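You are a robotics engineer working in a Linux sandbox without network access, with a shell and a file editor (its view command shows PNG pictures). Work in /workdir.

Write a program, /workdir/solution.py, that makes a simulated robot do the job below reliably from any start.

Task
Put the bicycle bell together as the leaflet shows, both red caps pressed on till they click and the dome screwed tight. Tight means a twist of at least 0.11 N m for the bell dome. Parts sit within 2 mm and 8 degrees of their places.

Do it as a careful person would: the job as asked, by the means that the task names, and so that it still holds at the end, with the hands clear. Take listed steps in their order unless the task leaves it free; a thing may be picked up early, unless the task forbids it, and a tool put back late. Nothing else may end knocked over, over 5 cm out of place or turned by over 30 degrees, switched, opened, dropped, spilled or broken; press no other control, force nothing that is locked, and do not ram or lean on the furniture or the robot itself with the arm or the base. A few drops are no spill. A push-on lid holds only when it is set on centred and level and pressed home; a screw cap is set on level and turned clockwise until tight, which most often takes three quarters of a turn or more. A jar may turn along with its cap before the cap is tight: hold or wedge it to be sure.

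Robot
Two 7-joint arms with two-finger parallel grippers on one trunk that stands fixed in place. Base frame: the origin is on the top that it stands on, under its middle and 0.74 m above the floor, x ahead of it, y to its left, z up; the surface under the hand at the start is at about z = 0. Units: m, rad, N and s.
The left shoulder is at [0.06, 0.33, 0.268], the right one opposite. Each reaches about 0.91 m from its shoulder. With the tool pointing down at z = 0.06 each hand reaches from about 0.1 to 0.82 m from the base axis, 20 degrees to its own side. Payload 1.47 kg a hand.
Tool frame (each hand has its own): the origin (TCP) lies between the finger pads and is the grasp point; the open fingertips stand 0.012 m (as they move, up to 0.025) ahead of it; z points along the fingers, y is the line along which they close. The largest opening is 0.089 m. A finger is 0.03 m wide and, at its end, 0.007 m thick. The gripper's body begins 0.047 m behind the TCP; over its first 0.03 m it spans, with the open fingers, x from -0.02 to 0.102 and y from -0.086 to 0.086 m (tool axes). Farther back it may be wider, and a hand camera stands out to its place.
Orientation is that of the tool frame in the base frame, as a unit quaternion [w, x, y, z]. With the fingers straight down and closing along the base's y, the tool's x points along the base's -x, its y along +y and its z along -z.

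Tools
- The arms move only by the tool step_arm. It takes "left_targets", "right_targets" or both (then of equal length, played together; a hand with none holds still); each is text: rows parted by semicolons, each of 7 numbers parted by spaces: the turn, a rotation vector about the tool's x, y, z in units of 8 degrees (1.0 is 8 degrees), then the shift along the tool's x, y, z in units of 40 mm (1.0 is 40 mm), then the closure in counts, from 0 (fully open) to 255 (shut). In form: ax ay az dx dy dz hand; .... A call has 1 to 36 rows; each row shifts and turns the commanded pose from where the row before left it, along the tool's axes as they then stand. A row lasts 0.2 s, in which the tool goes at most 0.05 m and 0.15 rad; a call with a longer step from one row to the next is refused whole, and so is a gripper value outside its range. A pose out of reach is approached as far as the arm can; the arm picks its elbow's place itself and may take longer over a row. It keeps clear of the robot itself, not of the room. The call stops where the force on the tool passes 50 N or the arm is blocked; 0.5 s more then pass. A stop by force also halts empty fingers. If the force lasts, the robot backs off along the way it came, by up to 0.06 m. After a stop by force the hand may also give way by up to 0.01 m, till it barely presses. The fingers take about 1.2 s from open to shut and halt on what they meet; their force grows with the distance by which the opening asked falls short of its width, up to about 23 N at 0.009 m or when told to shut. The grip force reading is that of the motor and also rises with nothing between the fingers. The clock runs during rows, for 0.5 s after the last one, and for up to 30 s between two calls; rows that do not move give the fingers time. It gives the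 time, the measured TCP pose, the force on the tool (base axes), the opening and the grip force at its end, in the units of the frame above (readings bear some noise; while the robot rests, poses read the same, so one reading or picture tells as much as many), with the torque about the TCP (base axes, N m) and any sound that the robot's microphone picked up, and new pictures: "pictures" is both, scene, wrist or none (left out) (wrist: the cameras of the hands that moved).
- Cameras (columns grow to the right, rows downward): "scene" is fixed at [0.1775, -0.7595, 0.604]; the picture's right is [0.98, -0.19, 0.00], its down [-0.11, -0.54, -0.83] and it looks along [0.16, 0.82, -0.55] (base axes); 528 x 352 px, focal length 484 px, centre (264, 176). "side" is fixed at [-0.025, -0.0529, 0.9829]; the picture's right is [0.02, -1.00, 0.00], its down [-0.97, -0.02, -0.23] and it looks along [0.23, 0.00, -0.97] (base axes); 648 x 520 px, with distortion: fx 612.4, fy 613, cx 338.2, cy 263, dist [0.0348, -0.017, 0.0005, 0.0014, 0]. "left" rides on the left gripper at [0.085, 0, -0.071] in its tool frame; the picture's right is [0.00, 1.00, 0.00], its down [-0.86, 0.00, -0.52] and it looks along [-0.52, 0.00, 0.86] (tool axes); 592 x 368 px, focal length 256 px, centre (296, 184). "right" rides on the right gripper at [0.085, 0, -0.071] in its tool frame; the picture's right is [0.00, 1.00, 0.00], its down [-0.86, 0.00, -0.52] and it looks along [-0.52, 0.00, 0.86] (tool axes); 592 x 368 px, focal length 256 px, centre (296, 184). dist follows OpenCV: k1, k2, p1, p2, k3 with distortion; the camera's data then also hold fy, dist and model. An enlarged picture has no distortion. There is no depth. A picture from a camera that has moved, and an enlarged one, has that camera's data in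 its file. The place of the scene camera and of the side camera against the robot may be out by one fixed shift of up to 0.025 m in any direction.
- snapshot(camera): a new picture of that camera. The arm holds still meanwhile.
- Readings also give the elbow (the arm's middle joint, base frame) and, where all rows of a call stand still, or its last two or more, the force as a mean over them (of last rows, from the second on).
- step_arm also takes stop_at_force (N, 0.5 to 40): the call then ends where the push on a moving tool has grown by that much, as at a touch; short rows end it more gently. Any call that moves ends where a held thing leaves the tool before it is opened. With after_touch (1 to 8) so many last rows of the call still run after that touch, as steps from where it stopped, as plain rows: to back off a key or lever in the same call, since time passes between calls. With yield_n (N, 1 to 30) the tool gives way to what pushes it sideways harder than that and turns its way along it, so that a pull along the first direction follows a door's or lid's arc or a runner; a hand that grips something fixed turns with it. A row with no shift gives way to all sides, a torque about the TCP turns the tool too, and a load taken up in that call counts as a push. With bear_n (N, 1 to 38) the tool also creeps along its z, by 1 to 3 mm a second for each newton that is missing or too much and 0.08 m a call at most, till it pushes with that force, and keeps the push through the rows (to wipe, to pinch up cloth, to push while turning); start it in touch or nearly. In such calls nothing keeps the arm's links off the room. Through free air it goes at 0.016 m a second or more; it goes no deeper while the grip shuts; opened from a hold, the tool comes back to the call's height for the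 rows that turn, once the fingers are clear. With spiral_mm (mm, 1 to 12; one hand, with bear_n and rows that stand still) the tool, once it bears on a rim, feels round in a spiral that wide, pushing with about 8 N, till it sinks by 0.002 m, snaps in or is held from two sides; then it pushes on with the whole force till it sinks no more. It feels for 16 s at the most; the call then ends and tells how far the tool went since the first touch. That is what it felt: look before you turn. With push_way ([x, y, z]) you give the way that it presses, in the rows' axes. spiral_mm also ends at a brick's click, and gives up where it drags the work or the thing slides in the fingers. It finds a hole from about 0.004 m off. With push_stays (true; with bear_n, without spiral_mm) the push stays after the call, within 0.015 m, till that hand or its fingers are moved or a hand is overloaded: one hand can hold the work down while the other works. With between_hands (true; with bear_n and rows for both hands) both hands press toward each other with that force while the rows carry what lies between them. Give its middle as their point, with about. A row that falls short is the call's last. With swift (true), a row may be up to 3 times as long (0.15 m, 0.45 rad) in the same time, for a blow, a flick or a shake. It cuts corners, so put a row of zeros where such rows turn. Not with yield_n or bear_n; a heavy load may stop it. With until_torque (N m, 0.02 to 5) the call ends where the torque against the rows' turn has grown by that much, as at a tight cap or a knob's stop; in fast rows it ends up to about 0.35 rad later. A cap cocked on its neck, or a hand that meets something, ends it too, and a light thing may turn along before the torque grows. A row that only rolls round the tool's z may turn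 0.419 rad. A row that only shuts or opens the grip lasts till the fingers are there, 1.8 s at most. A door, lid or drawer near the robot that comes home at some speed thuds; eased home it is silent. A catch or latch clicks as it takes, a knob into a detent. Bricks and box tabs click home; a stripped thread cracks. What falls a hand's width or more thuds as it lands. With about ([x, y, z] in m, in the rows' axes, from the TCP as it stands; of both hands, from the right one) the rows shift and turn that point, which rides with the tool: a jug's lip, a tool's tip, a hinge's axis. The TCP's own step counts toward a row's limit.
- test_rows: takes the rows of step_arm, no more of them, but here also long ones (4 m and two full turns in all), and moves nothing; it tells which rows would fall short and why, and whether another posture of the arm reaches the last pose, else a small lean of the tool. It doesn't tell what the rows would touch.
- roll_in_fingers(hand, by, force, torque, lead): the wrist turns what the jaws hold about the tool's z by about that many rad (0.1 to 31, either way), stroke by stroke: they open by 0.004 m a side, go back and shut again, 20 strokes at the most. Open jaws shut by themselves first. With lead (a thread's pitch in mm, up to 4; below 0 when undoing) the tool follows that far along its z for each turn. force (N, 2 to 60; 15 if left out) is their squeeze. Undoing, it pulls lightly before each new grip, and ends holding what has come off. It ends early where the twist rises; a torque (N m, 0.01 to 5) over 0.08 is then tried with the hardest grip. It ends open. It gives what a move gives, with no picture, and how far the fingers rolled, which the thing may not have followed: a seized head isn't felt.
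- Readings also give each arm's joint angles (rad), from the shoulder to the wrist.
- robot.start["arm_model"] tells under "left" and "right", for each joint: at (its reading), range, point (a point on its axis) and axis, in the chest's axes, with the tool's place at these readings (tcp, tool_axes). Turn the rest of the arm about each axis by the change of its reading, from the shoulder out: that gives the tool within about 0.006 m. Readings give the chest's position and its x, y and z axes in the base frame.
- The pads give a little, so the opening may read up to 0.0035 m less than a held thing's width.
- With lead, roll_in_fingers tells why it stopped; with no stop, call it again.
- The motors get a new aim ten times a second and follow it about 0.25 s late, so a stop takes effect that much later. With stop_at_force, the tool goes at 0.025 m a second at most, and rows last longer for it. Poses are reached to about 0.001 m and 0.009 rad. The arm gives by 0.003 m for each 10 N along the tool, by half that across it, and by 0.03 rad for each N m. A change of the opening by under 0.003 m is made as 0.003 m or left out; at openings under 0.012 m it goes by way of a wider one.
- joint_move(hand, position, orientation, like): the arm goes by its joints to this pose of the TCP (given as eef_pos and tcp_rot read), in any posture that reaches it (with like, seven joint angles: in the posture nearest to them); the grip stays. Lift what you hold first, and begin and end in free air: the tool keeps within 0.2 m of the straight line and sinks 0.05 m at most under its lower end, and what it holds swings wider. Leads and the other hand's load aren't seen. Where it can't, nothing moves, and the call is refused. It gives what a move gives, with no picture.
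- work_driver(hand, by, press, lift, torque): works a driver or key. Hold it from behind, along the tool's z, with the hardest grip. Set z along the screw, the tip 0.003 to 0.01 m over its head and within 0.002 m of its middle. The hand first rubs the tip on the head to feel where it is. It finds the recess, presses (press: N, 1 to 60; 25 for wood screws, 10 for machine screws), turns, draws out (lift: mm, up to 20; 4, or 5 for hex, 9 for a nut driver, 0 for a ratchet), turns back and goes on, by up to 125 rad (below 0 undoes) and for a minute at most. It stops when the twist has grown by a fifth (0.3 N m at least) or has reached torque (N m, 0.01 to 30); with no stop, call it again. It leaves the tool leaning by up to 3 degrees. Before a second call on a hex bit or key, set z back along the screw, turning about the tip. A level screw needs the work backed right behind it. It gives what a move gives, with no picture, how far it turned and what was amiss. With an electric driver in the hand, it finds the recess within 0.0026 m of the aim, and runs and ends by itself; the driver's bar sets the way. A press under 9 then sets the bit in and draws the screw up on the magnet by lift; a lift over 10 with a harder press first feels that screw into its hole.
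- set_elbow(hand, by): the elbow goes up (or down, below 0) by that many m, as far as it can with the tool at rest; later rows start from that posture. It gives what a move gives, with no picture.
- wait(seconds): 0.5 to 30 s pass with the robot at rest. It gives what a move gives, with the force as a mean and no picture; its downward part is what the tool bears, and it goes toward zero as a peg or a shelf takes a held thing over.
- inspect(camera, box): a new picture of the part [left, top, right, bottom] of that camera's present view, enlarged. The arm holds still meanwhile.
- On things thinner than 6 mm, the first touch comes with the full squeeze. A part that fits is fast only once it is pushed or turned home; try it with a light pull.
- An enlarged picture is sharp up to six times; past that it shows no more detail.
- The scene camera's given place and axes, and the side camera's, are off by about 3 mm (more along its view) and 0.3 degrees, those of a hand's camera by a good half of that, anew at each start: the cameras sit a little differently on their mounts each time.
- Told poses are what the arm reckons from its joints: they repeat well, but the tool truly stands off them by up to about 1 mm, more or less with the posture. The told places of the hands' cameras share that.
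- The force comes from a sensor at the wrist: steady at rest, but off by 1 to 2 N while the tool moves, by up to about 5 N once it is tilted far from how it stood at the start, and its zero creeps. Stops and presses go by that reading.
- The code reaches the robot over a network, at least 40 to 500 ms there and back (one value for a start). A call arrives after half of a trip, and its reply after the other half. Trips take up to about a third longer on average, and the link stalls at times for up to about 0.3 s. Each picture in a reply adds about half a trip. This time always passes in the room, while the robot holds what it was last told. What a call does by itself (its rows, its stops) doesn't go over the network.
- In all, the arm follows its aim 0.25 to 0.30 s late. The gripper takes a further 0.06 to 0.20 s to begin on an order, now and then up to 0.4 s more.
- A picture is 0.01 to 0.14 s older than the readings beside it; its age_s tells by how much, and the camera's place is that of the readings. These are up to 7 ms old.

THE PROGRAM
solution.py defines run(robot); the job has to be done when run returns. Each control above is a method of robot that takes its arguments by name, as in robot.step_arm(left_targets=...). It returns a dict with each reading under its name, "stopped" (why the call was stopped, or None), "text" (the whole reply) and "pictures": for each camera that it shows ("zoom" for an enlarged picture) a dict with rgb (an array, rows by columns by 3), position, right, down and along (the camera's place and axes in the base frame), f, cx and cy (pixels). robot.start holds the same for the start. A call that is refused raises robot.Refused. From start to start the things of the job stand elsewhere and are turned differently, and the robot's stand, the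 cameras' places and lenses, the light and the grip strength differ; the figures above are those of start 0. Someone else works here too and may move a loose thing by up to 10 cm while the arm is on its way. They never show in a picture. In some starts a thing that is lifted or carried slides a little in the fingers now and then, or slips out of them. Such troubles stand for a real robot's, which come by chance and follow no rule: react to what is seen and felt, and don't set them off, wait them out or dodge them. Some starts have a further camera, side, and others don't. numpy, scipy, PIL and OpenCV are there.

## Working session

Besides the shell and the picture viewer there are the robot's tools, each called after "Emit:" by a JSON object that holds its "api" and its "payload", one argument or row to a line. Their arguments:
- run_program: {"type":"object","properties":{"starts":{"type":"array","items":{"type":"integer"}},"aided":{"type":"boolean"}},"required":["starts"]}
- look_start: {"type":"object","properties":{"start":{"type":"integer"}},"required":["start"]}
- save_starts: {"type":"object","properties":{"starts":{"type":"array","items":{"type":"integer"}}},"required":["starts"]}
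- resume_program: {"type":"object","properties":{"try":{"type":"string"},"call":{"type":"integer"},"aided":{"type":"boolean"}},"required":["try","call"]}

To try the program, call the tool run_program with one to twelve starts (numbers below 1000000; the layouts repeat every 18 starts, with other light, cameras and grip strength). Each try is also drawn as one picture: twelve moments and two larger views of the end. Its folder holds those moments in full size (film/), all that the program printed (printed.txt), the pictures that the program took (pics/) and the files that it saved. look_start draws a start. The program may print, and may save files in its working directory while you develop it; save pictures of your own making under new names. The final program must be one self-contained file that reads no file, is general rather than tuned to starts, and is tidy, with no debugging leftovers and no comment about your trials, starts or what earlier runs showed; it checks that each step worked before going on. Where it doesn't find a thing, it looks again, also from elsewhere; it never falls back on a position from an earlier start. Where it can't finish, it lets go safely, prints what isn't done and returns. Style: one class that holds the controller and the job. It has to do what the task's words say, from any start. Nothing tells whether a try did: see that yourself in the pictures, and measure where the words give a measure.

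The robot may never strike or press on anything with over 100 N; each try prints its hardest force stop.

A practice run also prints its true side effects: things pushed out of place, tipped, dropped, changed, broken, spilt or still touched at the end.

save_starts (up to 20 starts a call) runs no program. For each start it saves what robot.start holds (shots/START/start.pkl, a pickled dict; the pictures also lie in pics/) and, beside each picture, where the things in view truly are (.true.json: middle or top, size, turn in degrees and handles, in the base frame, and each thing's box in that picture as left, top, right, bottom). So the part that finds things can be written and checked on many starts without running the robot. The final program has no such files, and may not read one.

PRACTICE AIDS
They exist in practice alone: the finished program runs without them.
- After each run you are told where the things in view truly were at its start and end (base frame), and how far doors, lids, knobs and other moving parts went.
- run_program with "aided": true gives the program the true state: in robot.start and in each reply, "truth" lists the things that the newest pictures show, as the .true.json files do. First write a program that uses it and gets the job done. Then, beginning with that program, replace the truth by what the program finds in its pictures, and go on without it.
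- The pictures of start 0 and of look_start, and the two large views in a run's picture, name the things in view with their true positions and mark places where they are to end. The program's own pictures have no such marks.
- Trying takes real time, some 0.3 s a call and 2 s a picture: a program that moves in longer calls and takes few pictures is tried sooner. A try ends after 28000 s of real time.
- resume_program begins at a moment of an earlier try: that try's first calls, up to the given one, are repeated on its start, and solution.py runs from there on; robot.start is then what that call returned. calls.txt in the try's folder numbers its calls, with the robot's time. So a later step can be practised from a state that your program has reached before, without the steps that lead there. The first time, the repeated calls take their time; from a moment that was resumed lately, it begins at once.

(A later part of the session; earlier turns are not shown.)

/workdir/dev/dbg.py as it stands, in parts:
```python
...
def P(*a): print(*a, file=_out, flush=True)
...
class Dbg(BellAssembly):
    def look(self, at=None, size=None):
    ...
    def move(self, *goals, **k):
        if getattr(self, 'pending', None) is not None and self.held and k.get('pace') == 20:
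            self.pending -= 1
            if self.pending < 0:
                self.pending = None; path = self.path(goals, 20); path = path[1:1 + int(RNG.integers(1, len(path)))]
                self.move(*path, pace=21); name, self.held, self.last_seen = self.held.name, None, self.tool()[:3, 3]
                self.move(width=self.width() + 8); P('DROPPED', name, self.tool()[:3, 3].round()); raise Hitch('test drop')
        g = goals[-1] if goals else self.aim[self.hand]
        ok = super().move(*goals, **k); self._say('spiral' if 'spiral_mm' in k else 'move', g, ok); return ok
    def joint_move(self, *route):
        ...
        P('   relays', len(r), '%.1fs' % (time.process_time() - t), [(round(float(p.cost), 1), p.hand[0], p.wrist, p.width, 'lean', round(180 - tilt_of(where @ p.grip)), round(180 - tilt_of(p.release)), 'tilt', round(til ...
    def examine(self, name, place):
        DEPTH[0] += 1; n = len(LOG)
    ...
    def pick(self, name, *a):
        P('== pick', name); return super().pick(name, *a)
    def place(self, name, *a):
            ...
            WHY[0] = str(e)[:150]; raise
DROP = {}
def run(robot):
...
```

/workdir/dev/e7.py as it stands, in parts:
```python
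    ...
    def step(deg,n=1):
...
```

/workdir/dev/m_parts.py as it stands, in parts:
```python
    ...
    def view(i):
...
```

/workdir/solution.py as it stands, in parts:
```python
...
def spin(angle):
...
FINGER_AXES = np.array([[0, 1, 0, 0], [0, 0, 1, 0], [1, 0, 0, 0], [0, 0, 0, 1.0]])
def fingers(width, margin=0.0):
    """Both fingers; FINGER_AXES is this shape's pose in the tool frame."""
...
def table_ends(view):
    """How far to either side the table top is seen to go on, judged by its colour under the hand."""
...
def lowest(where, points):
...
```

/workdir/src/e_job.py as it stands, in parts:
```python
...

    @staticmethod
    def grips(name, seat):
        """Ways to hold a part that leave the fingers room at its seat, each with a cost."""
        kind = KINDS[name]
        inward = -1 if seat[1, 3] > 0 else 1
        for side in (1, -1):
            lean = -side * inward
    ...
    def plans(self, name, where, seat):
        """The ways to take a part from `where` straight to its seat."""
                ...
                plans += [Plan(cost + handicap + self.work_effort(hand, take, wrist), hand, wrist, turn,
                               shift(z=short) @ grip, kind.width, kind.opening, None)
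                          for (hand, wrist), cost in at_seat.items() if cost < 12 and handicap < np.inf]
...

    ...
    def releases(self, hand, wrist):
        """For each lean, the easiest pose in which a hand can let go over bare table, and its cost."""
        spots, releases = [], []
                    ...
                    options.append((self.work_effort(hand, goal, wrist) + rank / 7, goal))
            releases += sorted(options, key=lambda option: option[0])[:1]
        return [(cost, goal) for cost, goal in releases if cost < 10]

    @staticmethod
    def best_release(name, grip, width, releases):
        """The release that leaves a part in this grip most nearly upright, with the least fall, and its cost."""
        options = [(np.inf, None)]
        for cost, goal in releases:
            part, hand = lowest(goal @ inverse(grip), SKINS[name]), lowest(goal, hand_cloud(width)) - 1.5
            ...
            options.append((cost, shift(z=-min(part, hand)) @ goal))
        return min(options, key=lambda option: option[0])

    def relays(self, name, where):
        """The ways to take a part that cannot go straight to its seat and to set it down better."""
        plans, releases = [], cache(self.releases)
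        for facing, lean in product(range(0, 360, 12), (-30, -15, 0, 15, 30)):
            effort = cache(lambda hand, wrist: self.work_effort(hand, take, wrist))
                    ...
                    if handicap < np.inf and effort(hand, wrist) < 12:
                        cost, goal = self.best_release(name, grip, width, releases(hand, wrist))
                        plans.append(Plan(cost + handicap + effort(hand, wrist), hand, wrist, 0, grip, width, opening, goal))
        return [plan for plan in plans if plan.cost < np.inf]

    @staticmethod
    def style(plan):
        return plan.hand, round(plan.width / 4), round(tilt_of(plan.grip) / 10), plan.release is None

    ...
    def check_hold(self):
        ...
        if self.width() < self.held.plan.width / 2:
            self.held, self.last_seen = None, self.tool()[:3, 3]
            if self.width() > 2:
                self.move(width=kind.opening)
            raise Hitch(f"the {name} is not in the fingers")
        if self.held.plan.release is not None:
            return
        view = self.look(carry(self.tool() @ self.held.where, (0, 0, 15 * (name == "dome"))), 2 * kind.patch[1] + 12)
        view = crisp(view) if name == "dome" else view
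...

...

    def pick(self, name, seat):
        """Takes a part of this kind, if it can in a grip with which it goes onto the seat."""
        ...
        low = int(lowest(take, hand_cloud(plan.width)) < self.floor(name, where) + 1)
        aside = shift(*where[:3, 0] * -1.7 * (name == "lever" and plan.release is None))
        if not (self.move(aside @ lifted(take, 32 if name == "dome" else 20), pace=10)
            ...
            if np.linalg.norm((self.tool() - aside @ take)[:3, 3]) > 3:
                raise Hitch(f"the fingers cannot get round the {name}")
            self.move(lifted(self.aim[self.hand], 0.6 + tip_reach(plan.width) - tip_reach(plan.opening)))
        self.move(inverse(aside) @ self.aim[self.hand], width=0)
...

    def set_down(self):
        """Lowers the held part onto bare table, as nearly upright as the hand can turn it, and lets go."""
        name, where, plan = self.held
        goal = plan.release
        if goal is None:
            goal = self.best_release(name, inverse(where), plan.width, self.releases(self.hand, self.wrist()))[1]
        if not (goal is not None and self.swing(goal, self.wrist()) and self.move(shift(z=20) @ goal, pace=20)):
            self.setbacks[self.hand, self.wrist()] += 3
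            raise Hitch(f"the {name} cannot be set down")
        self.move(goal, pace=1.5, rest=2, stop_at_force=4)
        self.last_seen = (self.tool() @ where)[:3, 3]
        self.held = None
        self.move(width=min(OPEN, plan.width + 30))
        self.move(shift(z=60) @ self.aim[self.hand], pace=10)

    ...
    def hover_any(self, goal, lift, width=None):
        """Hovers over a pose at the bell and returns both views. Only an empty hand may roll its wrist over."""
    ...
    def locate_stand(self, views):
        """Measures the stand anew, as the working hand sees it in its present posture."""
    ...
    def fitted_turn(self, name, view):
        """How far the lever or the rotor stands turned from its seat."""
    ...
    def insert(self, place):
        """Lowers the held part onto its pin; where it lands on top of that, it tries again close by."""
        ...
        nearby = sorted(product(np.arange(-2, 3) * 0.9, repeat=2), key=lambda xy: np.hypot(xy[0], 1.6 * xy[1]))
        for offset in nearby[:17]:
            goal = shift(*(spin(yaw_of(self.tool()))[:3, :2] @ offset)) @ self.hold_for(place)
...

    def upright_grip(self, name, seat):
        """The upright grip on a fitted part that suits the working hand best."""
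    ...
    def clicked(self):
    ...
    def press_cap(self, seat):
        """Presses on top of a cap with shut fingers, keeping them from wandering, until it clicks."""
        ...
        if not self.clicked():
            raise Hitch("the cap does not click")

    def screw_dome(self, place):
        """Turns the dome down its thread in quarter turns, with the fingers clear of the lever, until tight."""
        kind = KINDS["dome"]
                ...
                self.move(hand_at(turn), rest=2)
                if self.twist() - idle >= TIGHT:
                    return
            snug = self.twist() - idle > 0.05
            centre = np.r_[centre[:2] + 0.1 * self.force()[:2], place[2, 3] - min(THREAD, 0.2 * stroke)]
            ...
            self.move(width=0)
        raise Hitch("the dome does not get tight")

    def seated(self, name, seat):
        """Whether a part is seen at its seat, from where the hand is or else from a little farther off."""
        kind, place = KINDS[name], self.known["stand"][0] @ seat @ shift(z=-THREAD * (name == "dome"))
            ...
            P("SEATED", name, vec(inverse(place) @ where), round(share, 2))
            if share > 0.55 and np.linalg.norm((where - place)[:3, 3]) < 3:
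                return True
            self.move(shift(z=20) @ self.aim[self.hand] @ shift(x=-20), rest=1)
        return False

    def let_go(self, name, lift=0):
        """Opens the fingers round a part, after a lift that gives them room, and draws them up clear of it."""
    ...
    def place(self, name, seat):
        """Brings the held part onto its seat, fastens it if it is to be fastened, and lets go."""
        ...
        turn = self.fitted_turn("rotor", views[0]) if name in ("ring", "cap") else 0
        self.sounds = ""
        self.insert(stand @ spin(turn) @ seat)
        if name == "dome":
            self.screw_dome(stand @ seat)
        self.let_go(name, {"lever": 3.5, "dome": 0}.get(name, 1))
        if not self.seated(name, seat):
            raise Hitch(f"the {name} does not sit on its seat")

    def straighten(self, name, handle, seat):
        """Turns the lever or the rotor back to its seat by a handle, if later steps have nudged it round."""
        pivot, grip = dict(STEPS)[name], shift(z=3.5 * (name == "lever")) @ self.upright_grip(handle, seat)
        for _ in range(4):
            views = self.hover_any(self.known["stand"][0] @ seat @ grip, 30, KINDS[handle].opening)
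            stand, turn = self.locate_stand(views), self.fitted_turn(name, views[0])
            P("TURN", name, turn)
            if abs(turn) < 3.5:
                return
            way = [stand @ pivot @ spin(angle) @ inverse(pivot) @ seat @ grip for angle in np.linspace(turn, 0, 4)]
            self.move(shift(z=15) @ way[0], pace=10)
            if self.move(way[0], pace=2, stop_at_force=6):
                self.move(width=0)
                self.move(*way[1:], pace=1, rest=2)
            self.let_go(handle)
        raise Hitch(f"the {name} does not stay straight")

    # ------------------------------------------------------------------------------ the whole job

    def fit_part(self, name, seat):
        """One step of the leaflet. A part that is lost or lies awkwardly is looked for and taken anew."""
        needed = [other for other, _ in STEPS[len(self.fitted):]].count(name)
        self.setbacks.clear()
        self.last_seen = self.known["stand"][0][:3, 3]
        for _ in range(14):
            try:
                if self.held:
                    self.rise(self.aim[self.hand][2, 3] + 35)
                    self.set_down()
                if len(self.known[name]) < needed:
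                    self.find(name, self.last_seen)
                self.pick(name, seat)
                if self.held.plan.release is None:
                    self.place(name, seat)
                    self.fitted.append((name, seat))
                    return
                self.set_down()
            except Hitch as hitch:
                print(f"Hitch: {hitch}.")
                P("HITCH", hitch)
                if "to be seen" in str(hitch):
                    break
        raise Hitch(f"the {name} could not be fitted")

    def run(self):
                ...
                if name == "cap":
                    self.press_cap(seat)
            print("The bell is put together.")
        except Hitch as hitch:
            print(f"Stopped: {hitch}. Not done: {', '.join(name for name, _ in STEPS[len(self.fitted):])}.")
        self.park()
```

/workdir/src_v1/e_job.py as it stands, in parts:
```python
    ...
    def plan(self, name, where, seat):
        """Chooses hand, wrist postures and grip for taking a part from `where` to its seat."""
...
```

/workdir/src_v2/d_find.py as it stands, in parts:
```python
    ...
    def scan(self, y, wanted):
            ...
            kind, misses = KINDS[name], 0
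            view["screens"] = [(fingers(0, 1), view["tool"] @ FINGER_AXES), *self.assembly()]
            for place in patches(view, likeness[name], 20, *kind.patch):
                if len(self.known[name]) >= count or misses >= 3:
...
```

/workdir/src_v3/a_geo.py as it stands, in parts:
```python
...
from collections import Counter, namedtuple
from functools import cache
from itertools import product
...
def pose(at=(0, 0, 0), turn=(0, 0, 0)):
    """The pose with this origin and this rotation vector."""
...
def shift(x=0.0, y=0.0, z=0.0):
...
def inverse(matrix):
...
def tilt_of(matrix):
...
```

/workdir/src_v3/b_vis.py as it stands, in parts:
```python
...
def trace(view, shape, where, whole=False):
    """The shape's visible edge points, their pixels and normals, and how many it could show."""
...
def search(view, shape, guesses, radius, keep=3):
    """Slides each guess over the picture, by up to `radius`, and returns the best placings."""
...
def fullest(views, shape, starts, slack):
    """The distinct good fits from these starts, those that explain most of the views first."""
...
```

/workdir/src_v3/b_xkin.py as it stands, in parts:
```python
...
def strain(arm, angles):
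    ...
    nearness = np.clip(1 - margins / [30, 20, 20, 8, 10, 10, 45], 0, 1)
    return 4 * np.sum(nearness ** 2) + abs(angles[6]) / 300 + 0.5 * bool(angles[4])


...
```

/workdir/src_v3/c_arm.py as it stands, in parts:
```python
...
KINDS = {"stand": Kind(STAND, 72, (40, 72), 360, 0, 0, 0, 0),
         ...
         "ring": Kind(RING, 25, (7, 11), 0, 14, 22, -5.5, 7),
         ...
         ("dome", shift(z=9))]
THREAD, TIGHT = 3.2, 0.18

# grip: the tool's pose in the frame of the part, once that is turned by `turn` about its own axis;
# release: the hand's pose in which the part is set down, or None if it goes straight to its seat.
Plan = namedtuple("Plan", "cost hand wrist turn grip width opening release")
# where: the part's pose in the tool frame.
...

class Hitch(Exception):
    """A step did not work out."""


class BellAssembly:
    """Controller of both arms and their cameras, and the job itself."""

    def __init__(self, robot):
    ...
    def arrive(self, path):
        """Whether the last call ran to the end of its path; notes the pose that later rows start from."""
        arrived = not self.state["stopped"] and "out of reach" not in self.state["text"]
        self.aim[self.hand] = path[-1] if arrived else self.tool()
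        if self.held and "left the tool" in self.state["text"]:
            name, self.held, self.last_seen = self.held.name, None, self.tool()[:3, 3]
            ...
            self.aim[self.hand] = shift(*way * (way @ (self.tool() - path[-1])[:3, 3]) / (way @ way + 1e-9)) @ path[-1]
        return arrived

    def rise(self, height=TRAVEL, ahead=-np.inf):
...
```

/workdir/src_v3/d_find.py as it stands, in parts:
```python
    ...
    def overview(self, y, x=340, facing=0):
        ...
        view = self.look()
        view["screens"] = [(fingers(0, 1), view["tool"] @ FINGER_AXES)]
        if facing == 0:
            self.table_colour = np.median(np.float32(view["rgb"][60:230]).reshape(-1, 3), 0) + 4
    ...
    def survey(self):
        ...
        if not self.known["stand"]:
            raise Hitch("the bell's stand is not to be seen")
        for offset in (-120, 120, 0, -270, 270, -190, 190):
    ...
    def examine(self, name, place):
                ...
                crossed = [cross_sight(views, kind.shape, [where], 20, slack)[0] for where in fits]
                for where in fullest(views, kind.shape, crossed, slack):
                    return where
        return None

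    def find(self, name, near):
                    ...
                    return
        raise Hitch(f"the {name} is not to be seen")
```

```bash
cd /workdir; f=runs/030_start302/trace.txt; n=$(grep -n "^== pick dome" $f | head -1 | cut -d: -f1); sed -n "$n,$((n+13))p" $f | cut -c1-200; n=$(grep -n "^== pick dome" $f | sed -n 2p | cut -d: -f1); sed -n "$n,$((n+10))p" $f | cut -c1-200;  n=$(grep -n "^== pick dome" $f | sed -n 3p | cut -d: -f1); sed -n "$n,$((n+11))p" $f | cut -c1-200; grep "gear v.* q 0.[5-9]" runs/030_start301/trace.txt | head -4 | cut -c1-150; cd dev; python3 show2.py 30 3 1 301:30,32,39 302:86,87,88
```

```text
== pick dome
   plans 60 1.4s [(6.4, 'l', 150, 144, 0), (6.5, 'l', 0, 96, -30), (6.8, 'l', 150, 144, -15)]
523 move l [197. 441. 140.] 80 err [0.2 0.6 0. ] F [ 0.7  0.3 -0.3] Tz 0.01 w 12.9  
525 move l [197. 441. 190.] 80 err [-0.2 -0.3 -0.5] F [ 0.5  0.2 -0.3] Tz 0.01 w 12.9  
527 swing l [208.8 435.4 190. ] 159 err [ 0.3 -0.1  0.3] F [-0.   0.4 -0.2] Tz 0.02 w 12.9 [ 34 -41 -43 150 151 -66  -9]  
529 move l [208.8 435.4 145. ] 159 err [ 0.1  0.1 -0.2] F [-0.2  0.5 -0.4] Tz 0.01 w 64.8  
533 move l [143.5 460.7  56.5] 159 err [ 0.3  0.1 -0.3] F [-0.1  0.7 -0.5] Tz 0.02 w 68.4  
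   cross_sight dome v[86, 87] at [143.74 460.     0.46] yaw 0.0 tilt 1.0 q 0.78 d [ 0.46 -0.89  4.36 -0.76 -1.73  0.  ]
535 move l [143.7 460.   56.9] 159 err [-0.1  0.2  0.2] F [-0.1  0.6 -0.3] Tz 0.01 w 68.4  
538 move l [143.7 460.   24.9] 159 err [  0.2   0.2 -10.3] F [-0.2  0.5 -0.6] Tz 0.01 w 68.4  
540 move l [143.8 460.   24.9] 159 err [ -0.5   0.4 -13.5] F [  0.4  -0.9 -10. ] Tz 0.00 w 50.0  
542 move l [143.8 460.   24.9] 159 err [ -0.5   0.4 -13.5] F [  0.5  -1.  -10.2] Tz -0.09 w 50.0  
HITCH the dome has slipped out of the fingers
547 move l [144.2 460.2 140. ] 159 err [ 0.7 -0.4 -0. ] F [-0.1  0.5 -0.2] Tz 0.01 w 0.0  
== pick dome
   plans 54 1.4s [(6.7, 'l', 150, 144, -15), (6.8, 'l', 0, 120, -30), (7.3, 'l', 0, 96, -30)]
   relays 130 12.1s [(16.9, 'l', 150, 57, 'lean', 0, 0, 'tilt', 4, 4, 'fall', 0), (17.4, 'l', 150, 57, 'lean', 0, 0, 'tilt', 4, 4, 'fall', 0)]
603 swing l [330. 250. 290.] 180 err [ 0.7 -0.   0.1] F [-0.6  0.5 -0.3] Tz 0.01 w 0.0 [104 -32 -60 119 152 -80  54]  
606 swing l [191.7 514.  190. ] 160 err [-0.1 -0.1  0. ] F [-0.   0.8 -0.5] Tz -0.03 w 0.0 [ 21 -47 -59 142 150 -64 -37]  
608 move l [191.7 514.  144.8] 160 err [-0.3  0.   0.3] F [-0.1  0.8 -0.3] Tz -0.03 w 38.9  
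611 move l [151.  460.   60.5] 160 err [-0.  -0.7 -0. ] F [ 0.   0.7 -0.8] Tz -0.02 w 67.7  
   cross_sight dome v[92, 93] at [145.26 460.38   0.02] yaw 0.5 tilt 0.3 q 0.71 d [ 0.97  1.31  2.85  1.87 -3.07  0.  ]
613 move l [150.  458.6  59.6] 160 err [ 0.1 -0.8  0.1] F [-0.2  0.8 -0.6] Tz -0.04 w 67.7  
616 move l [150.  458.6  27.6] 160 err [ -2.9  -0.3 -10.5] F [-0.2  0.9 -0.6] Tz -0.04 w 67.7  
618 move l [150.  458.6  27.6] 159 err [ -3.4  -0.1 -12.4] F [-2.1 -0.5 -6. ] Tz -0.04 w 50.7  
== pick dome
   plans 52 1.5s [(6.8, 'l', 150, 144, -15), (6.8, 'l', 0, 96, -30), (7.2, 'l', 0, 120, -30)]
   relays 172 14.0s [(17.6, 'l', 150, 58, 'lean', 0, 0, 'tilt', 3, 3, 'fall', 0), (17.8, 'l', 150, 58, 'lean', 0, 0, 'tilt', 3, 3, 'fall', 0)]
677 swing l [ 92.2 464.1 190. ] 113 err [-0.3 -0.1  0.1] F [ 0.8  0.7 -0.8] Tz -0.02 w 0.0 [-70 -44 -19 158   0  92  32]  
679 move l [ 92.2 464.1 144.9] 113 err [-0.3 -0.5  0.4] F [ 0.3  0.1 -0.9] Tz 0.00 w 59.9  
682 move l [151.7 467.6  65.7] 113 err [-0.4 -0.1 -0.1] F [ 0.4  0.4 -0.8] Tz -0.01 w 68.4  
   cross_sight dome v[98, 99] at [147.93 465.73   0.32] yaw 0.4 tilt 2.1 q 0.71 d [-1.14  0.27 -0.47 -1.24 -3.39 -0.  ]
684 move l [147.5 466.8  61.4] 111 err [-0.4  0.1 -0.3] F [ 0.4  0.6 -0.7] Tz -0.03 w 68.4  
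688 move l [147.5 466.8  29.4] 111 err [-0.1 -0.   0.1] F [ 0.7  0.6 -1.1] Tz -0.03 w 68.4  
690 move l [147.5 466.9  29.4] 111 err [-0.2 -0.1  0.1] F [ 0.5  0.5 -1.1] Tz -0.02 w 56.2  
692 move l [147.5 466.9  29.4] 111 err [-0.2 -0.1  0.1] F [ 0.5  0.5 -1. ] Tz -0.02 w 56.2  
694 move l [147.5 466.8  49.4] 111 err [-0.2  0.3 -0.1] F [ 1.   0.6 -0.3] Tz -0.04 w 56.2  
   sight gear v[13] at [235.82 635.84  30.19] yaw 0.8 tilt 0.2 q 0.97 d [  3.82 -11.59   0.69   0.2    0.08   0.78]
   cross_sight gear v[26, 27] at [233.65 639.43  27.57] yaw 0.7 tilt 0.1 q 0.77 d [-2.12  3.6  -2.63 -0.12 -0.13 -0.04]
   fit gear v[28] at [234.47 638.94  48.11] yaw 90.8 tilt 0.3 q 0.73 d [-0.31 -0.3   0.93  0.4   0.07  0.1 ]
   sight gear v[28] at [235.42 639.25  49.12] yaw 90.8 tilt 0.3 q 0.87 d [-0.01 -1.26  1.93 -0.12  0.06  0.16]
```

View /workdir/v/a.png

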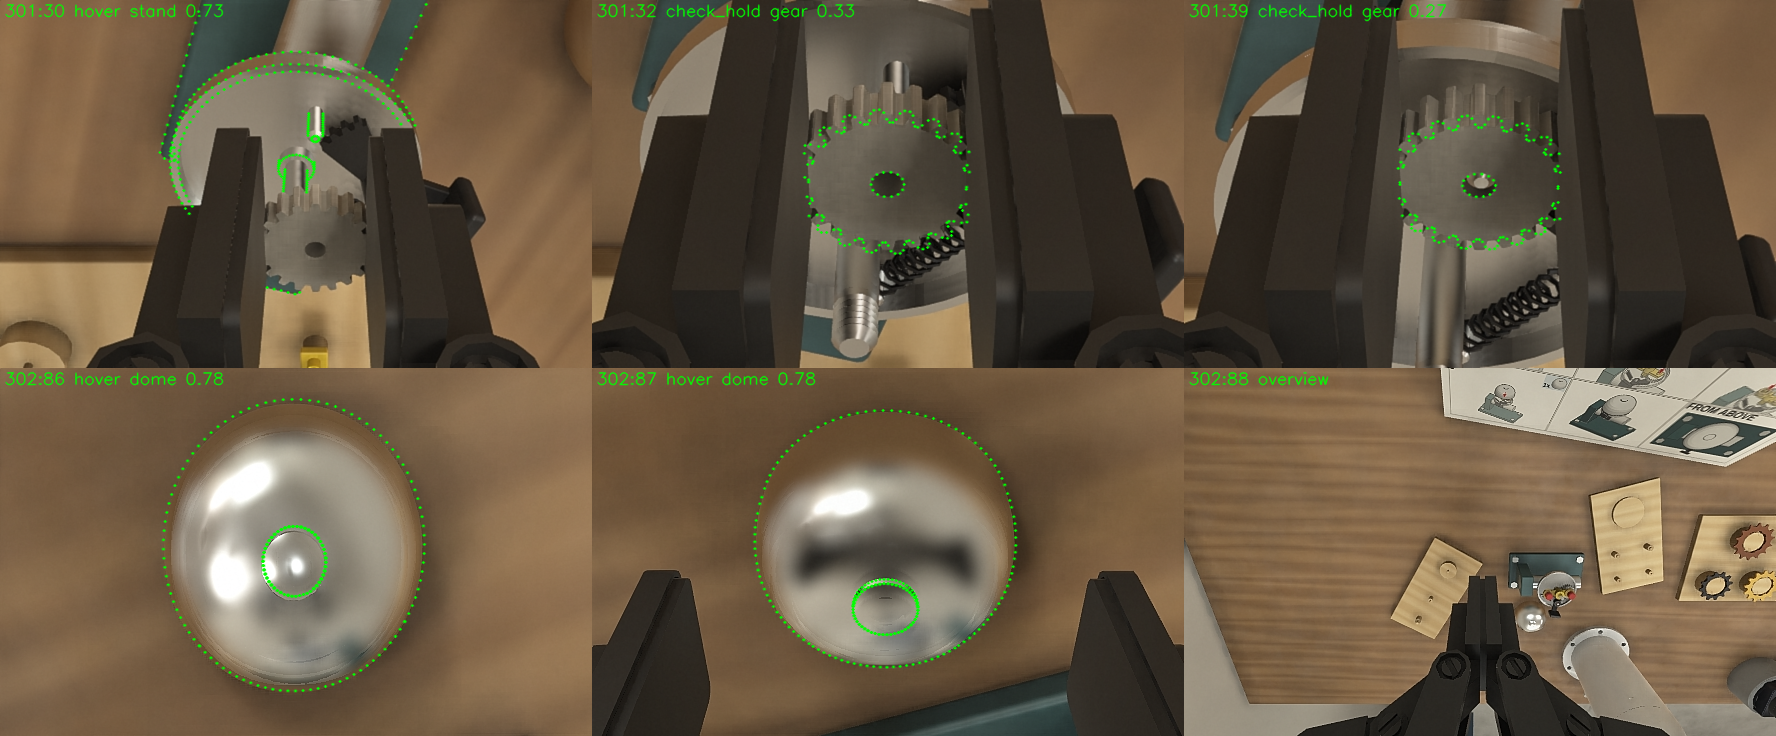

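```bash
cd /workdir; cat > dev/bias.py <<'E'
import sys,glob,re,numpy as np
np.set_printoptions(precision=1,suppress=True,linewidth=200)
name=sys.argv[1]; pin={'gear':(0,-14),'rotor':(0,0),'lever':(-20,-2),'dome':(0,0)}[name]
for r in sys.argv[2:]:
  rows=[]
  for f in sorted(glob.glob(f'/workdir/runs/{int(r):03d}_start*/trace.txt')):
    t=open(f).read()
    if f'== place {name}' not in t or f'SEATED {name}' not in t: continue
    b=t[t.rindex(f'== place {name}'):t.rindex(f'SEATED {name}')]
    V=lambda s:np.array(s.split(),float)
    m=re.search(r'cross_sight stand .*? at \[(.*?)\] yaw (\S+)',b); st=V(m.group(1)); a=np.radians(float(m.group(2)))
    fits={}
    for m in re.finditer(rf'   (?:fit|sight) {name} v\[(\d+)\] at \[(.*?)\] yaw \S+ tilt \S+ q (\S+)',b):
        k=int(m.group(1))
        if float(m.group(3))>fits.get(k,(0,))[0]: fits[k]=(float(m.group(3)),V(m.group(2)))
    ks=sorted(fits); yaw=np.radians(float(re.findall(r'move . \[.*?\] (\S+) err',b)[-1]))
    R=lambda a:np.array([[np.cos(a),-np.sin(a)],[np.sin(a),np.cos(a)]])
    seat=st[:2]+R(a)@pin
    d=lambda k:R(-yaw)@(fits[k][1][:2]-seat)
    print(f.split('/')[-2],'yaw %4.0f'%np.degrees(yaw),'n',len(ks)-2,'first',d(ks[1]),'in',d(ks[-2]),'z %.1f'%(fits[ks[-2]][1][2]-st[2]),'seen',d(ks[-1]),'z %.1f'%(fits[ks[-1]][1][2]-st[2]),'standz %.1f'%st[2])
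E
python3 dev/bias.py gear 26 29 30
```

```text
026_start0 yaw  -72 n 1 first [ 1.7 -0. ] in [ 1.7 -0. ] z 11.3 seen [0.9 0. ] z 10.9 standz 72.0
026_start10 yaw  108 n 1 first [ 0.1 -0.1] in [ 0.1 -0.1] z 9.4 seen [ 1.  -0.2] z 10.3 standz 71.8
026_start12 yaw  -71 n 1 first [0.7 0. ] in [0.7 0. ] z 9.6 seen [ 1.3 -0.4] z 10.4 standz 71.6
026_start13 yaw  -72 n 1 first [0.8 0.3] in [0.8 0.3] z 9.8 seen [1.1 0. ] z 11.0 standz 70.8
026_start14 yaw  108 n 1 first [0.5 0.1] in [0.5 0.1] z 9.9 seen [1.1 0.1] z 10.8 standz 71.0
026_start3 yaw  108 n 2 first [ 0.1 -0.1] in [-0.2  0.3] z 10.1 seen [0.9 0. ] z 10.7 standz 70.7
026_start4 yaw  108 n 1 first [ 0.7 -0. ] in [ 0.7 -0. ] z 10.2 seen [0.7 0.4] z 10.7 standz 71.2
026_start9 yaw  107 n 1 first [-0.2  0.3] in [-0.2  0.3] z 8.9 seen [0.9 0.1] z 9.8 standz 71.7
029_start200 yaw  108 n 2 first [ 0.6 -0.4] in [-0.7  0.2] z 9.3 seen [0.6 0.2] z 9.9 standz 72.2
029_start217 yaw  -73 n 1 first [ 0.5 -0.3] in [ 0.5 -0.3] z 10.5 seen [ 1.3 -0.2] z 10.9 standz 70.3
030_start203 yaw  108 n 5 first [ 0.3 -0.2] in [0.4 0.3] z 10.1 seen [1.2 0.3] z 10.9 standz 70.8
030_start205 yaw  -72 n 2 first [ 0.6 -0.1] in [-0.2 -0.1] z 10.4 seen [ 0.6 -0.3] z 10.4 standz 72.3
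030_start206 yaw  108 n 3 first [ 1.1 -0.1] in [ 1.8 -0.1] z 12.2 seen [1.1 0.1] z 10.7 standz 70.4
030_start229 yaw  -72 n 1 first [ 0.1 -0. ] in [ 0.1 -0. ] z 10.0 seen [0.7 0.1] z 10.6 standz 71.5
030_start301 yaw  -72 n 8 first [0.6 0.8] in [1.2 0.2] z 11.0 seen [0.8 0.1] z 10.2 standz 71.1
030_start302 yaw  108 n 1 first [0.7 0.1] in [0.7 0.1] z 10.0 seen [1.3 0.3] z 9.8 standz 71.9
030_start303 yaw  108 n 1 first [0.3 0. ] in [0.3 0. ] z 10.2 seen [1.  0.1] z 10.6 standz 71.3
030_start304 yaw  -72 n 1 first [ 0.4 -0.1] in [ 0.4 -0.1] z 9.4 seen [0.9 0.3] z 10.5 standz 71.5
```

```bash
cd /workdir; python3 - <<'E'
def sub(p,pairs):
    s=open(p).read()
    for a,b in pairs:
        assert s.count(a)==1,(p,a,s.count(a))
        s=s.replace(a,b)
    open(p,'w').write(s)
sub('src/b_xkin.py',[('''    return 4 * np.sum(nearness ** 2) + abs(angles[6]) / 300 + 0.5 * bool(angles[4])
''','''    return 4 * np.sum(nearness ** 2) + max(0, abs(angles[2]) - 70) / 10 + abs(angles[6]) / 300 + 0.5 * bool(angles[4])
''')])
sub('src/c_arm.py',[('''# release: the hand's pose in which the part is set down, or None if it goes straight to its seat.
Plan = namedtuple("Plan", "cost hand wrist turn grip width opening release")''','''# direct: whether the part goes straight to its seat, or is first set down to be taken anew.
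Plan = namedtuple("Plan", "cost hand wrist turn grip width opening direct")'''),
('''class Hitch(Exception):
    """A step did not work out."""
''','''class Hitch(Exception):
    """A step did not work out, but may be tried again."""


class DeadEnd(Exception):
    """The job cannot be finished."""
'''),
('''        """Whether the last call ran to the end of its path; notes the pose that later rows start from."""
        arrived = not self.state["stopped"] and "out of reach" not in self.state["text"]
        self.aim[self.hand] = path[-1] if arrived else self.tool()
''','''        """Whether the last call got to the end of its path; notes the pose that later rows start from."""
        finished = not self.state["stopped"] and "out of reach" not in self.state["text"]
        self.aim[self.hand] = path[-1] if finished else self.tool()
'''),
('''        return arrived
''','''        return finished and np.linalg.norm((self.tool() - path[-1])[:3, 3]) < 4 + 0.4 * np.linalg.norm(self.force())
''')])
sub('src/d_find.py',[('''raise Hitch("the bell's stand is not to be seen")''','''raise DeadEnd("the bell's stand is not to be seen")'''),
('''                for where in fullest(views, kind.shape, crossed, slack):
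                    return where
''','''                for where in fullest(views, kind.shape, crossed, slack):
                    alike = name == "ring" and tilt_of(where) > 90
                    return where @ pose(2 * middle, (180, 0, 0)) if alike else where
'''),
('''raise Hitch(f"the {name} is not to be seen")''','''raise DeadEnd(f"the {name} is not to be seen")''')])
sub('src/e_job.py',[('kind.width, kind.opening, None)','kind.width, kind.opening, True)'),
('''        """For each lean, the easiest pose in which a hand can let go over bare table, and its cost."""''','''        """For each lean, the easiest poses in which a hand can let go over bare table, with their costs."""'''),
('''key=lambda option: option[0])[:1]''','''key=lambda option: option[0])[:3]'''),
('''    def best_release(name, grip, width, releases):
        """The release that leaves a part in this grip most nearly upright, with the least fall, and its cost."""
        options = [(np.inf, None)]
''','''    def ranked(releases, name, grip, width):
        """The releases for a part in this grip, first those that leave it most nearly upright with the least fall."""
        options = []
'''),
('''        return min(options, key=lambda option: option[0])

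    def relays''','''        return sorted(options, key=lambda option: option[0])

    def relays'''),
('''                        cost, goal = self.best_release(name, grip, width, releases(hand, wrist))
                        plans.append(Plan(cost + handicap + effort(hand, wrist), hand, wrist, 0, grip, width, opening, goal))
        return [plan for plan in plans if plan.cost < np.inf]
''','''                        plans += [Plan(cost + handicap + effort(hand, wrist), hand, wrist, 0, grip, width, opening, False)
                                  for cost, _ in self.ranked(releases(hand, wrist), name, grip, width)[:1]]
        return plans
'''),
('round(tilt_of(plan.grip) / 10), plan.release is None','round(tilt_of(plan.grip) / 10), plan.direct'),
('''        if self.held.plan.release is not None:
            return
''','''        if not self.held.plan.direct:
            return
'''),
('(name == "lever" and plan.release is None)','(name == "lever" and plan.direct)'),
('''                raise Hitch(f"the fingers cannot get round the {name}")
''','''                self.setbacks[plan.hand, plan.wrist] += 1
                raise Hitch(f"the fingers cannot get round the {name}")
'''),
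('''        goal = plan.release
        if goal is None:
            goal = self.best_release(name, inverse(where), plan.width, self.releases(self.hand, self.wrist()))[1]
        if not (goal is not None and self.swing(goal, self.wrist()) and self.move(shift(z=20) @ goal, pace=20)):
            self.setbacks[self.hand, self.wrist()] += 3
            raise Hitch(f"the {name} cannot be set down")
        self.move(goal, pace=1.5, rest=2, stop_at_force=4)
''','''        self.rise(self.aim[self.hand][2, 3] + 35 * (self.aim[self.hand][2, 3] < 140))
        for _, goal in self.ranked(self.releases(self.hand, self.wrist()), name, inverse(where), plan.width):
            above = shift(z=20) @ goal
            if self.swing(goal, self.wrist()) and self.in_reach(above, goal) and self.move(above, pace=20):
                break
        else:
            goal = shift(z=-self.aim[self.hand][2, 3]) @ self.aim[self.hand]
        self.move(goal, pace=1.5, rest=2, stop_at_force=4)
'''),
('for offset in nearby[:17]:','for offset in nearby:'),
('''        """Turns the dome down its thread in quarter turns, with the fingers clear of the lever, until tight."""''',
 '''        """Turns the dome down its thread in quarter turns, with the fingers clear of the lever;
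        tells whether it got tight."""'''),
('''                if self.twist() - idle >= TIGHT:
                    return
''','''                if self.twist() - idle >= TIGHT:
                    return True
'''),
('''        raise Hitch("the dome does not get tight")
''','''        return False
'''),
('''        raise Hitch("the cap does not click")''','''        raise DeadEnd("the cap does not click")'''),
('''            if share > 0.55 and np.linalg.norm((where - place)[:3, 3]) < 3:
''','''            if share > 0.55 and self.is_at(where, place):
'''),
('''    def seated(self, name, seat):
''','''    @staticmethod
    def is_at(where, place):
        return np.linalg.norm((where - place)[:3, 3]) < 3 and tilt_of(where) < 12

    def seated(self, name, seat):
'''),
('''        if name == "dome":
            self.screw_dome(stand @ seat)
        self.let_go(name, {"lever": 3.5, "dome": 0}.get(name, 1))
        if not self.seated(name, seat):
            raise Hitch(f"the {name} does not sit on its seat")
''','''        tight = name == "dome" and self.screw_dome(stand @ seat)
        self.let_go(name, {"lever": 3.5, "dome": 0}.get(name, 1))
        if name == "dome" and not tight:
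            raise Hitch("the dome does not get tight")
        if not self.seated(name, seat):
            raise (DeadEnd if tight else Hitch)(f"the {name} does not sit on its seat")
'''),
('''        self.held = None
        self.move(shift(z=lift)''','''        self.held, self.last_seen = None, self.tool()[:3, 3]
        self.move(shift(z=lift)'''),
('''                if self.held:
                    self.rise(self.aim[self.hand][2, 3] + 35)
                    self.set_down()
                if len(self.known[name]) < needed:
                    self.find(name, self.last_seen)
                self.pick(name, seat)
                if self.held.plan.release is None:
                    self.place(name, seat)
                    self.fitted.append((name, seat))
                    return
                self.set_down()
            except Hitch as hitch:
                print(f"Hitch: {hitch}.")
                P("HITCH", hitch)
                if "to be seen" in str(hitch):
                    break
        raise Hitch(f"the {name} could not be fitted")
''','''                if self.held:
                    self.set_down()
                if len(self.known[name]) < needed:
                    self.find(name, self.last_seen)
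                if name != "dome" and self.is_at(self.known[name][0], self.known["stand"][0] @ seat):
                    self.known[name].pop(0)
                    return
                self.pick(name, seat)
                if self.held.plan.direct:
                    self.place(name, seat)
                    return
            except Hitch as hitch:
                print(f"Hitch: {hitch}.")
                P("HITCH", hitch)
        raise DeadEnd(f"the {name} could not be fitted")
'''),
('''                    self.press_cap(seat)
            print("The bell is put together.")
        except Hitch as hitch:
            print(f"Stopped: {hitch}. Not done: {', '.join(name for name, _ in STEPS[len(self.fitted):])}.")
        self.park()''','''                    self.press_cap(seat)
                self.fitted.append((name, seat))
            print("The bell is put together.")
        except (Hitch, DeadEnd) as reason:
            print(f"Stopped: {reason}. Not done: {', '.join(name for name, _ in STEPS[len(self.fitted):])}.")
        with suppress(Hitch):
            if self.held:
                self.set_down()
        self.park()'''),
('for _ in range(14):','for _ in range(20):'),
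])
sub('src/a_geo.py',[('from functools import cache','from contextlib import suppress\nfrom functools import cache')])
E
grep -n "self.fitted" src/*.py; grep -n "def press_cap" -A8 src/e_job.py | head -12
```

```text
src/c_arm.py:65:        self.fitted = []
src/d_find.py:26:                for name, seat in [("stand", np.eye(4)), *self.fitted]]
src/e_job.py:285:            start = self.locate_stand(views) @ spin(self.fitted_turn("rotor", views[0])) @ push
src/e_job.py:360:        turn = self.fitted_turn("rotor", views[0]) if name in ("ring", "cap") else 0
src/e_job.py:375:            stand, turn = self.locate_stand(views), self.fitted_turn(name, views[0])
src/e_job.py:391:        needed = [other for other, _ in STEPS[len(self.fitted):]].count(name)
src/e_job.py:421:                    self.straighten("rotor", *self.fitted[-1])
src/e_job.py:426:                self.fitted.append((name, seat))
src/e_job.py:429:            print(f"Stopped: {reason}. Not done: {', '.join(name for name, _ in STEPS[len(self.fitted):])}.")
278:    def press_cap(self, seat):
279-        """Presses on top of a cap with shut fingers, keeping them from wandering, until it clicks."""
280-        push = seat @ shift(z=-KINDS["cap"].tips) @ self.upright_grip("cap", seat)
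281-        for limit in (38, 42, 45):
282-            if self.clicked():
283-                return
284-            views = self.hover_any(self.known["stand"][0] @ push, 25, 0)
285-            start = self.locate_stand(views) @ spin(self.fitted_turn("rotor", views[0])) @ push
286-            radial = np.cross(start[:3, 1], (0, 0, 1))
```

```bash
cd /workdir; cat > dev/sub.py <<'E'
def sub(p,pairs):
    s=open(p).read()
    for a,b in pairs:
        assert s.count(a)==1,(p,a,s.count(a))
        s=s.replace(a,b)
    open(p,'w').write(s)
def between(p,a,b,new):
    s=open(p).read(); assert s.count(a)==1,(p,a,s.count(a))
    i=s.index(a); j=len(s) if b is None else s.index(b,i)
    open(p,'w').write(s[:i]+new+s[j:])
E
python3 - <<'E'
import sys; sys.path.insert(0,'dev')
from sub import *
p='src/e_job.py'
between(p,'    def press_cap(self, seat):','    def screw_dome','''    def press_cap(self, seat):
        """Presses on top of a cap with shut fingers, keeping them from wandering; tells whether it has clicked."""
        push = seat @ shift(z=-KINDS["cap"].tips) @ self.upright_grip("cap", seat)
        if not self.clicked():
            views = self.hover_any(self.known["stand"][0] @ push, 25, 0)
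            start = self.locate_stand(views) @ spin(self.fitted_turn("rotor", views[0])) @ push
            radial = np.cross(start[:3, 1], (0, 0, 1))
            self.move(shift(z=3) @ start, pace=8, stop_at_force=8)
            self.move(start, pace=1, rest=2)
            while not self.clicked() and self.force()[2] < PRESS and start[2, 3] - self.aim[self.hand][2, 3] < 22:
                drift = (inverse(start) @ self.tool())[1, 3]
                ease = 0.15 * (self.force() @ radial) * radial - 0.7 * drift * start[:3, 1]
                if not self.move(shift(*ease[:2], -1.5) @ self.aim[self.hand], pace=0.75, rest=2):
                    break
            self.move(start, shift(z=6) @ start, pace=1.5)
        return self.clicked()

''')
between(p,'    def straighten(self',None,'''    def straighten(self, name, handle, seat):
        """Tells whether the lever or the rotor stands straight; if it does not, turns it back by a handle."""
        pivot, grip = dict(STEPS)[name], shift(z=3.5 * (name == "lever")) @ self.upright_grip(handle, seat)
        views = self.hover_any(self.known["stand"][0] @ seat @ grip, 30, KINDS[handle].opening)
        stand, turn = self.locate_stand(views), self.fitted_turn(name, views[0])
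        P("TURN", name, turn)
        if abs(turn) < 3.5:
            return True
        way = [stand @ pivot @ spin(angle) @ inverse(pivot) @ seat @ grip for angle in np.linspace(turn, 0, 4)]
        self.move(shift(z=15) @ way[0], pace=10)
        if self.move(way[0], pace=2, stop_at_force=6):
            self.move(width=0)
            self.move(*way[1:], pace=1, rest=2)
        self.let_go(handle)
        return False

    # ------------------------------------------------------------------------------ the whole job

    def fit_part(self, name, seat):
        """Takes a part to its seat and tells whether it is there. A lost part is first looked for,
        and one that lies awkwardly is only set down better."""
        if len(self.known[name]) < [other for other, _ in STEPS[len(self.fitted):]].count(name):
            if name != "dome" and np.hypot(*(self.tool() - self.known["stand"][0])[:2, 3]) < 50:
                self.rise(self.known["stand"][0][2, 3] + 70)
                if self.seated(name, seat):
                    return True
            self.find(name, self.last_seen)
        self.pick(name, seat)
        if not self.held.plan.direct:
            self.set_down()
            return False
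        self.place(name, seat)
        return True

    def persist(self, times, step, *arguments):
        """Repeats a step until it tells that it has worked, and ends each attempt with an empty hand."""
        self.setbacks.clear()
        for _ in range(times):
            try:
                if step(*arguments):
                    return True
            except Hitch as hitch:
                print(f"Hitch: {hitch}.")
                P("HITCH", hitch)
            with suppress(Hitch):
                if self.held:
                    self.set_down()
        return False

    def run(self):
        undone = [name for name, _ in STEPS]
        try:
            for self.hand in ("right", "left"):
                self.rise(400)
                self.park()
                self.table += table_ends(self.look())
            self.survey()
            for name, seat in STEPS:
                if name == "dome":
                    for part, handle, place in (("rotor", *self.fitted[-1]), ("lever", *STEPS[0])):
                        if not self.persist(6, self.straighten, part, handle, place):
                            undone.append(f"straightening the {part}")
                self.sounds, self.last_seen = "", self.known["stand"][0][:3, 3]
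                if not self.persist(20, self.fit_part, name, seat):
                    raise DeadEnd(f"the {name} could not be fitted")
                self.fitted.append((name, seat))
                if name == "cap" and not self.persist(4, self.press_cap, seat):
                    raise DeadEnd("the cap does not click")
                undone.remove(name)
        except (Hitch, DeadEnd) as reason:
            print(f"Stopped: {reason}.")
        self.park()
        print(f"Not done: {', '.join(undone)}." if undone else "The bell is put together.")
''')
sub(p,[('''        self.sounds = ""
        self.insert''','''        self.insert''')])
sub('src/c_arm.py',[('THREAD, TIGHT = 3.2, 0.18','''THREAD = 3.2  # how far the dome goes down its thread
TIGHT = 0.18  # N m
PRESS = 41  # the hardest push on a cap, in N''')])
sub('src/d_find.py',[('''        view["screens"] = [(fingers(0, 1), view["tool"] @ FINGER_AXES)]
''','''        view["screens"] = [(fingers(0, 1), view["tool"] @ FINGER_AXES), *self.assembly()]
''')])
d='dev/dbg.py'
between(d,'    def relays(self','    def examine','''    def relays(self, name, where):
        t = time.process_time(); r = super().relays(name, where)
        P('   relays', len(r), '%.1fs' % (time.process_time() - t), [(round(float(p.cost), 1), p.hand[0], p.wrist, p.width, 'lean', round(180 - tilt_of(where @ p.grip))) for p in sorted(r, key=lambda p: p.cost)[:2]]); return r
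''')
between(d,'    def set_down(self','    def pick','''    def set_down(self):
        n, w, p = self.held
        P('== SETDOWN', n, 'w', p.width); self.watch = (n, w)
        try: return super().set_down()
        finally: self.watch = None
    def persist(self, times, step, *a):
        self.drops = DROP.get(a[0], 0) if step.__name__ == 'fit_part' else 0
        if not self.drops: return super().persist(times, step, *a)
        ok = super().persist(times + 6 * self.drops, step, *a)
        if a[0] == LAST: raise DeadEnd('test over')
        return ok
''')
sub(d,[('''        P('== pick', name); return super().pick(name, *a)''','''        self.pending = int(RNG.random() < NEAR) if self.drops > 0 else None
        P('== pick', name); return super().pick(name, *a)'''),
("is not None and self.held and k.get('pace') == 20:","is not None and self.held and self.held.plan.direct and not getattr(self, 'watch', None) and k.get('pace') == 20:"),
("self.pending = None; path =","self.pending = None; self.drops -= 1; path ="),
('''        g = goals[-1] if goals else self.aim[self.hand]
''','''        if getattr(self, 'watch', None) and not goals and 'width' in k:
            n, w = self.watch; T = self.tool() @ w; P('RELEASE', n, T[:3, 3].round(), 'lean', round(180 - tilt_of(self.tool())), 'tilt', round(tilt_of(T)), 'fall', round(lowest(T, SKINS[n])))
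        g = goals[-1] if goals else self.aim[self.hand]
'''),
("DROP = {}","DROP = {'lever': 2, 'gear': 2, 'rotor': 2}; LAST = 'rotor'; NEAR = 0.4")])
E
cat > dev/rec.py <<'E'
import sys,glob,re
for f in sorted(glob.glob(f'/workdir/runs/{int(sys.argv[1]):03d}_start*/trace.txt')):
    if len(sys.argv)>2 and f.split('start')[-1].split('/')[0] not in sys.argv[2:]: continue
    out=[]; miss=0
    for l in open(f).read().split('\n'):
        N=lambda s:','.join(str(round(float(x))) for x in s.split())
        if l.startswith('DROPPED'): out.append('\n  DROP '+l.split()[1]+' @'+N(l[l.index('[')+1:l.index(']')]))
        elif l.startswith('   EXAMINE'):
            if l.endswith('none'): out.append('?')
            else:
                m=re.search(r' (v\d+)-\d+ \[(.*?)\] yaw \S+ tilt (\S+) low (\S+)',l); out.append(f'<{m.group(1)} {N(m.group(2))} t{m.group(3)} l{float(m.group(4)):.0f}>')
        elif l.startswith('RELEASE'): out.append('rel('+'/'.join(l.split()[-5::2])+')')
        elif l.startswith('HITCH') and 'test' not in l: out.append('H:'+re.sub(r'the |lever |gear |rotor |ring |cap |dome ','',l[6:]+' ').strip().replace(' ','_')[:22])
        elif l.startswith('SEATED') and float(l.split()[-1])>.55: out.append('OK'+l.split()[1][0])
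        elif 'Error' in l: out.append(l[:150])
    s=' '.join(out); s=re.sub(r'(\? ){2,}',lambda m:f'?x{len(m.group(0))//2} ',s+' ')
    print(f.split('/')[-2][4:],s)
E
dev/mk2.sh dev/dbg.py; python3 -c "import solution"; python3 -m pyflakes solution.py 2>&1 | head
```

```text
python3.13: No module named pyflakes
```

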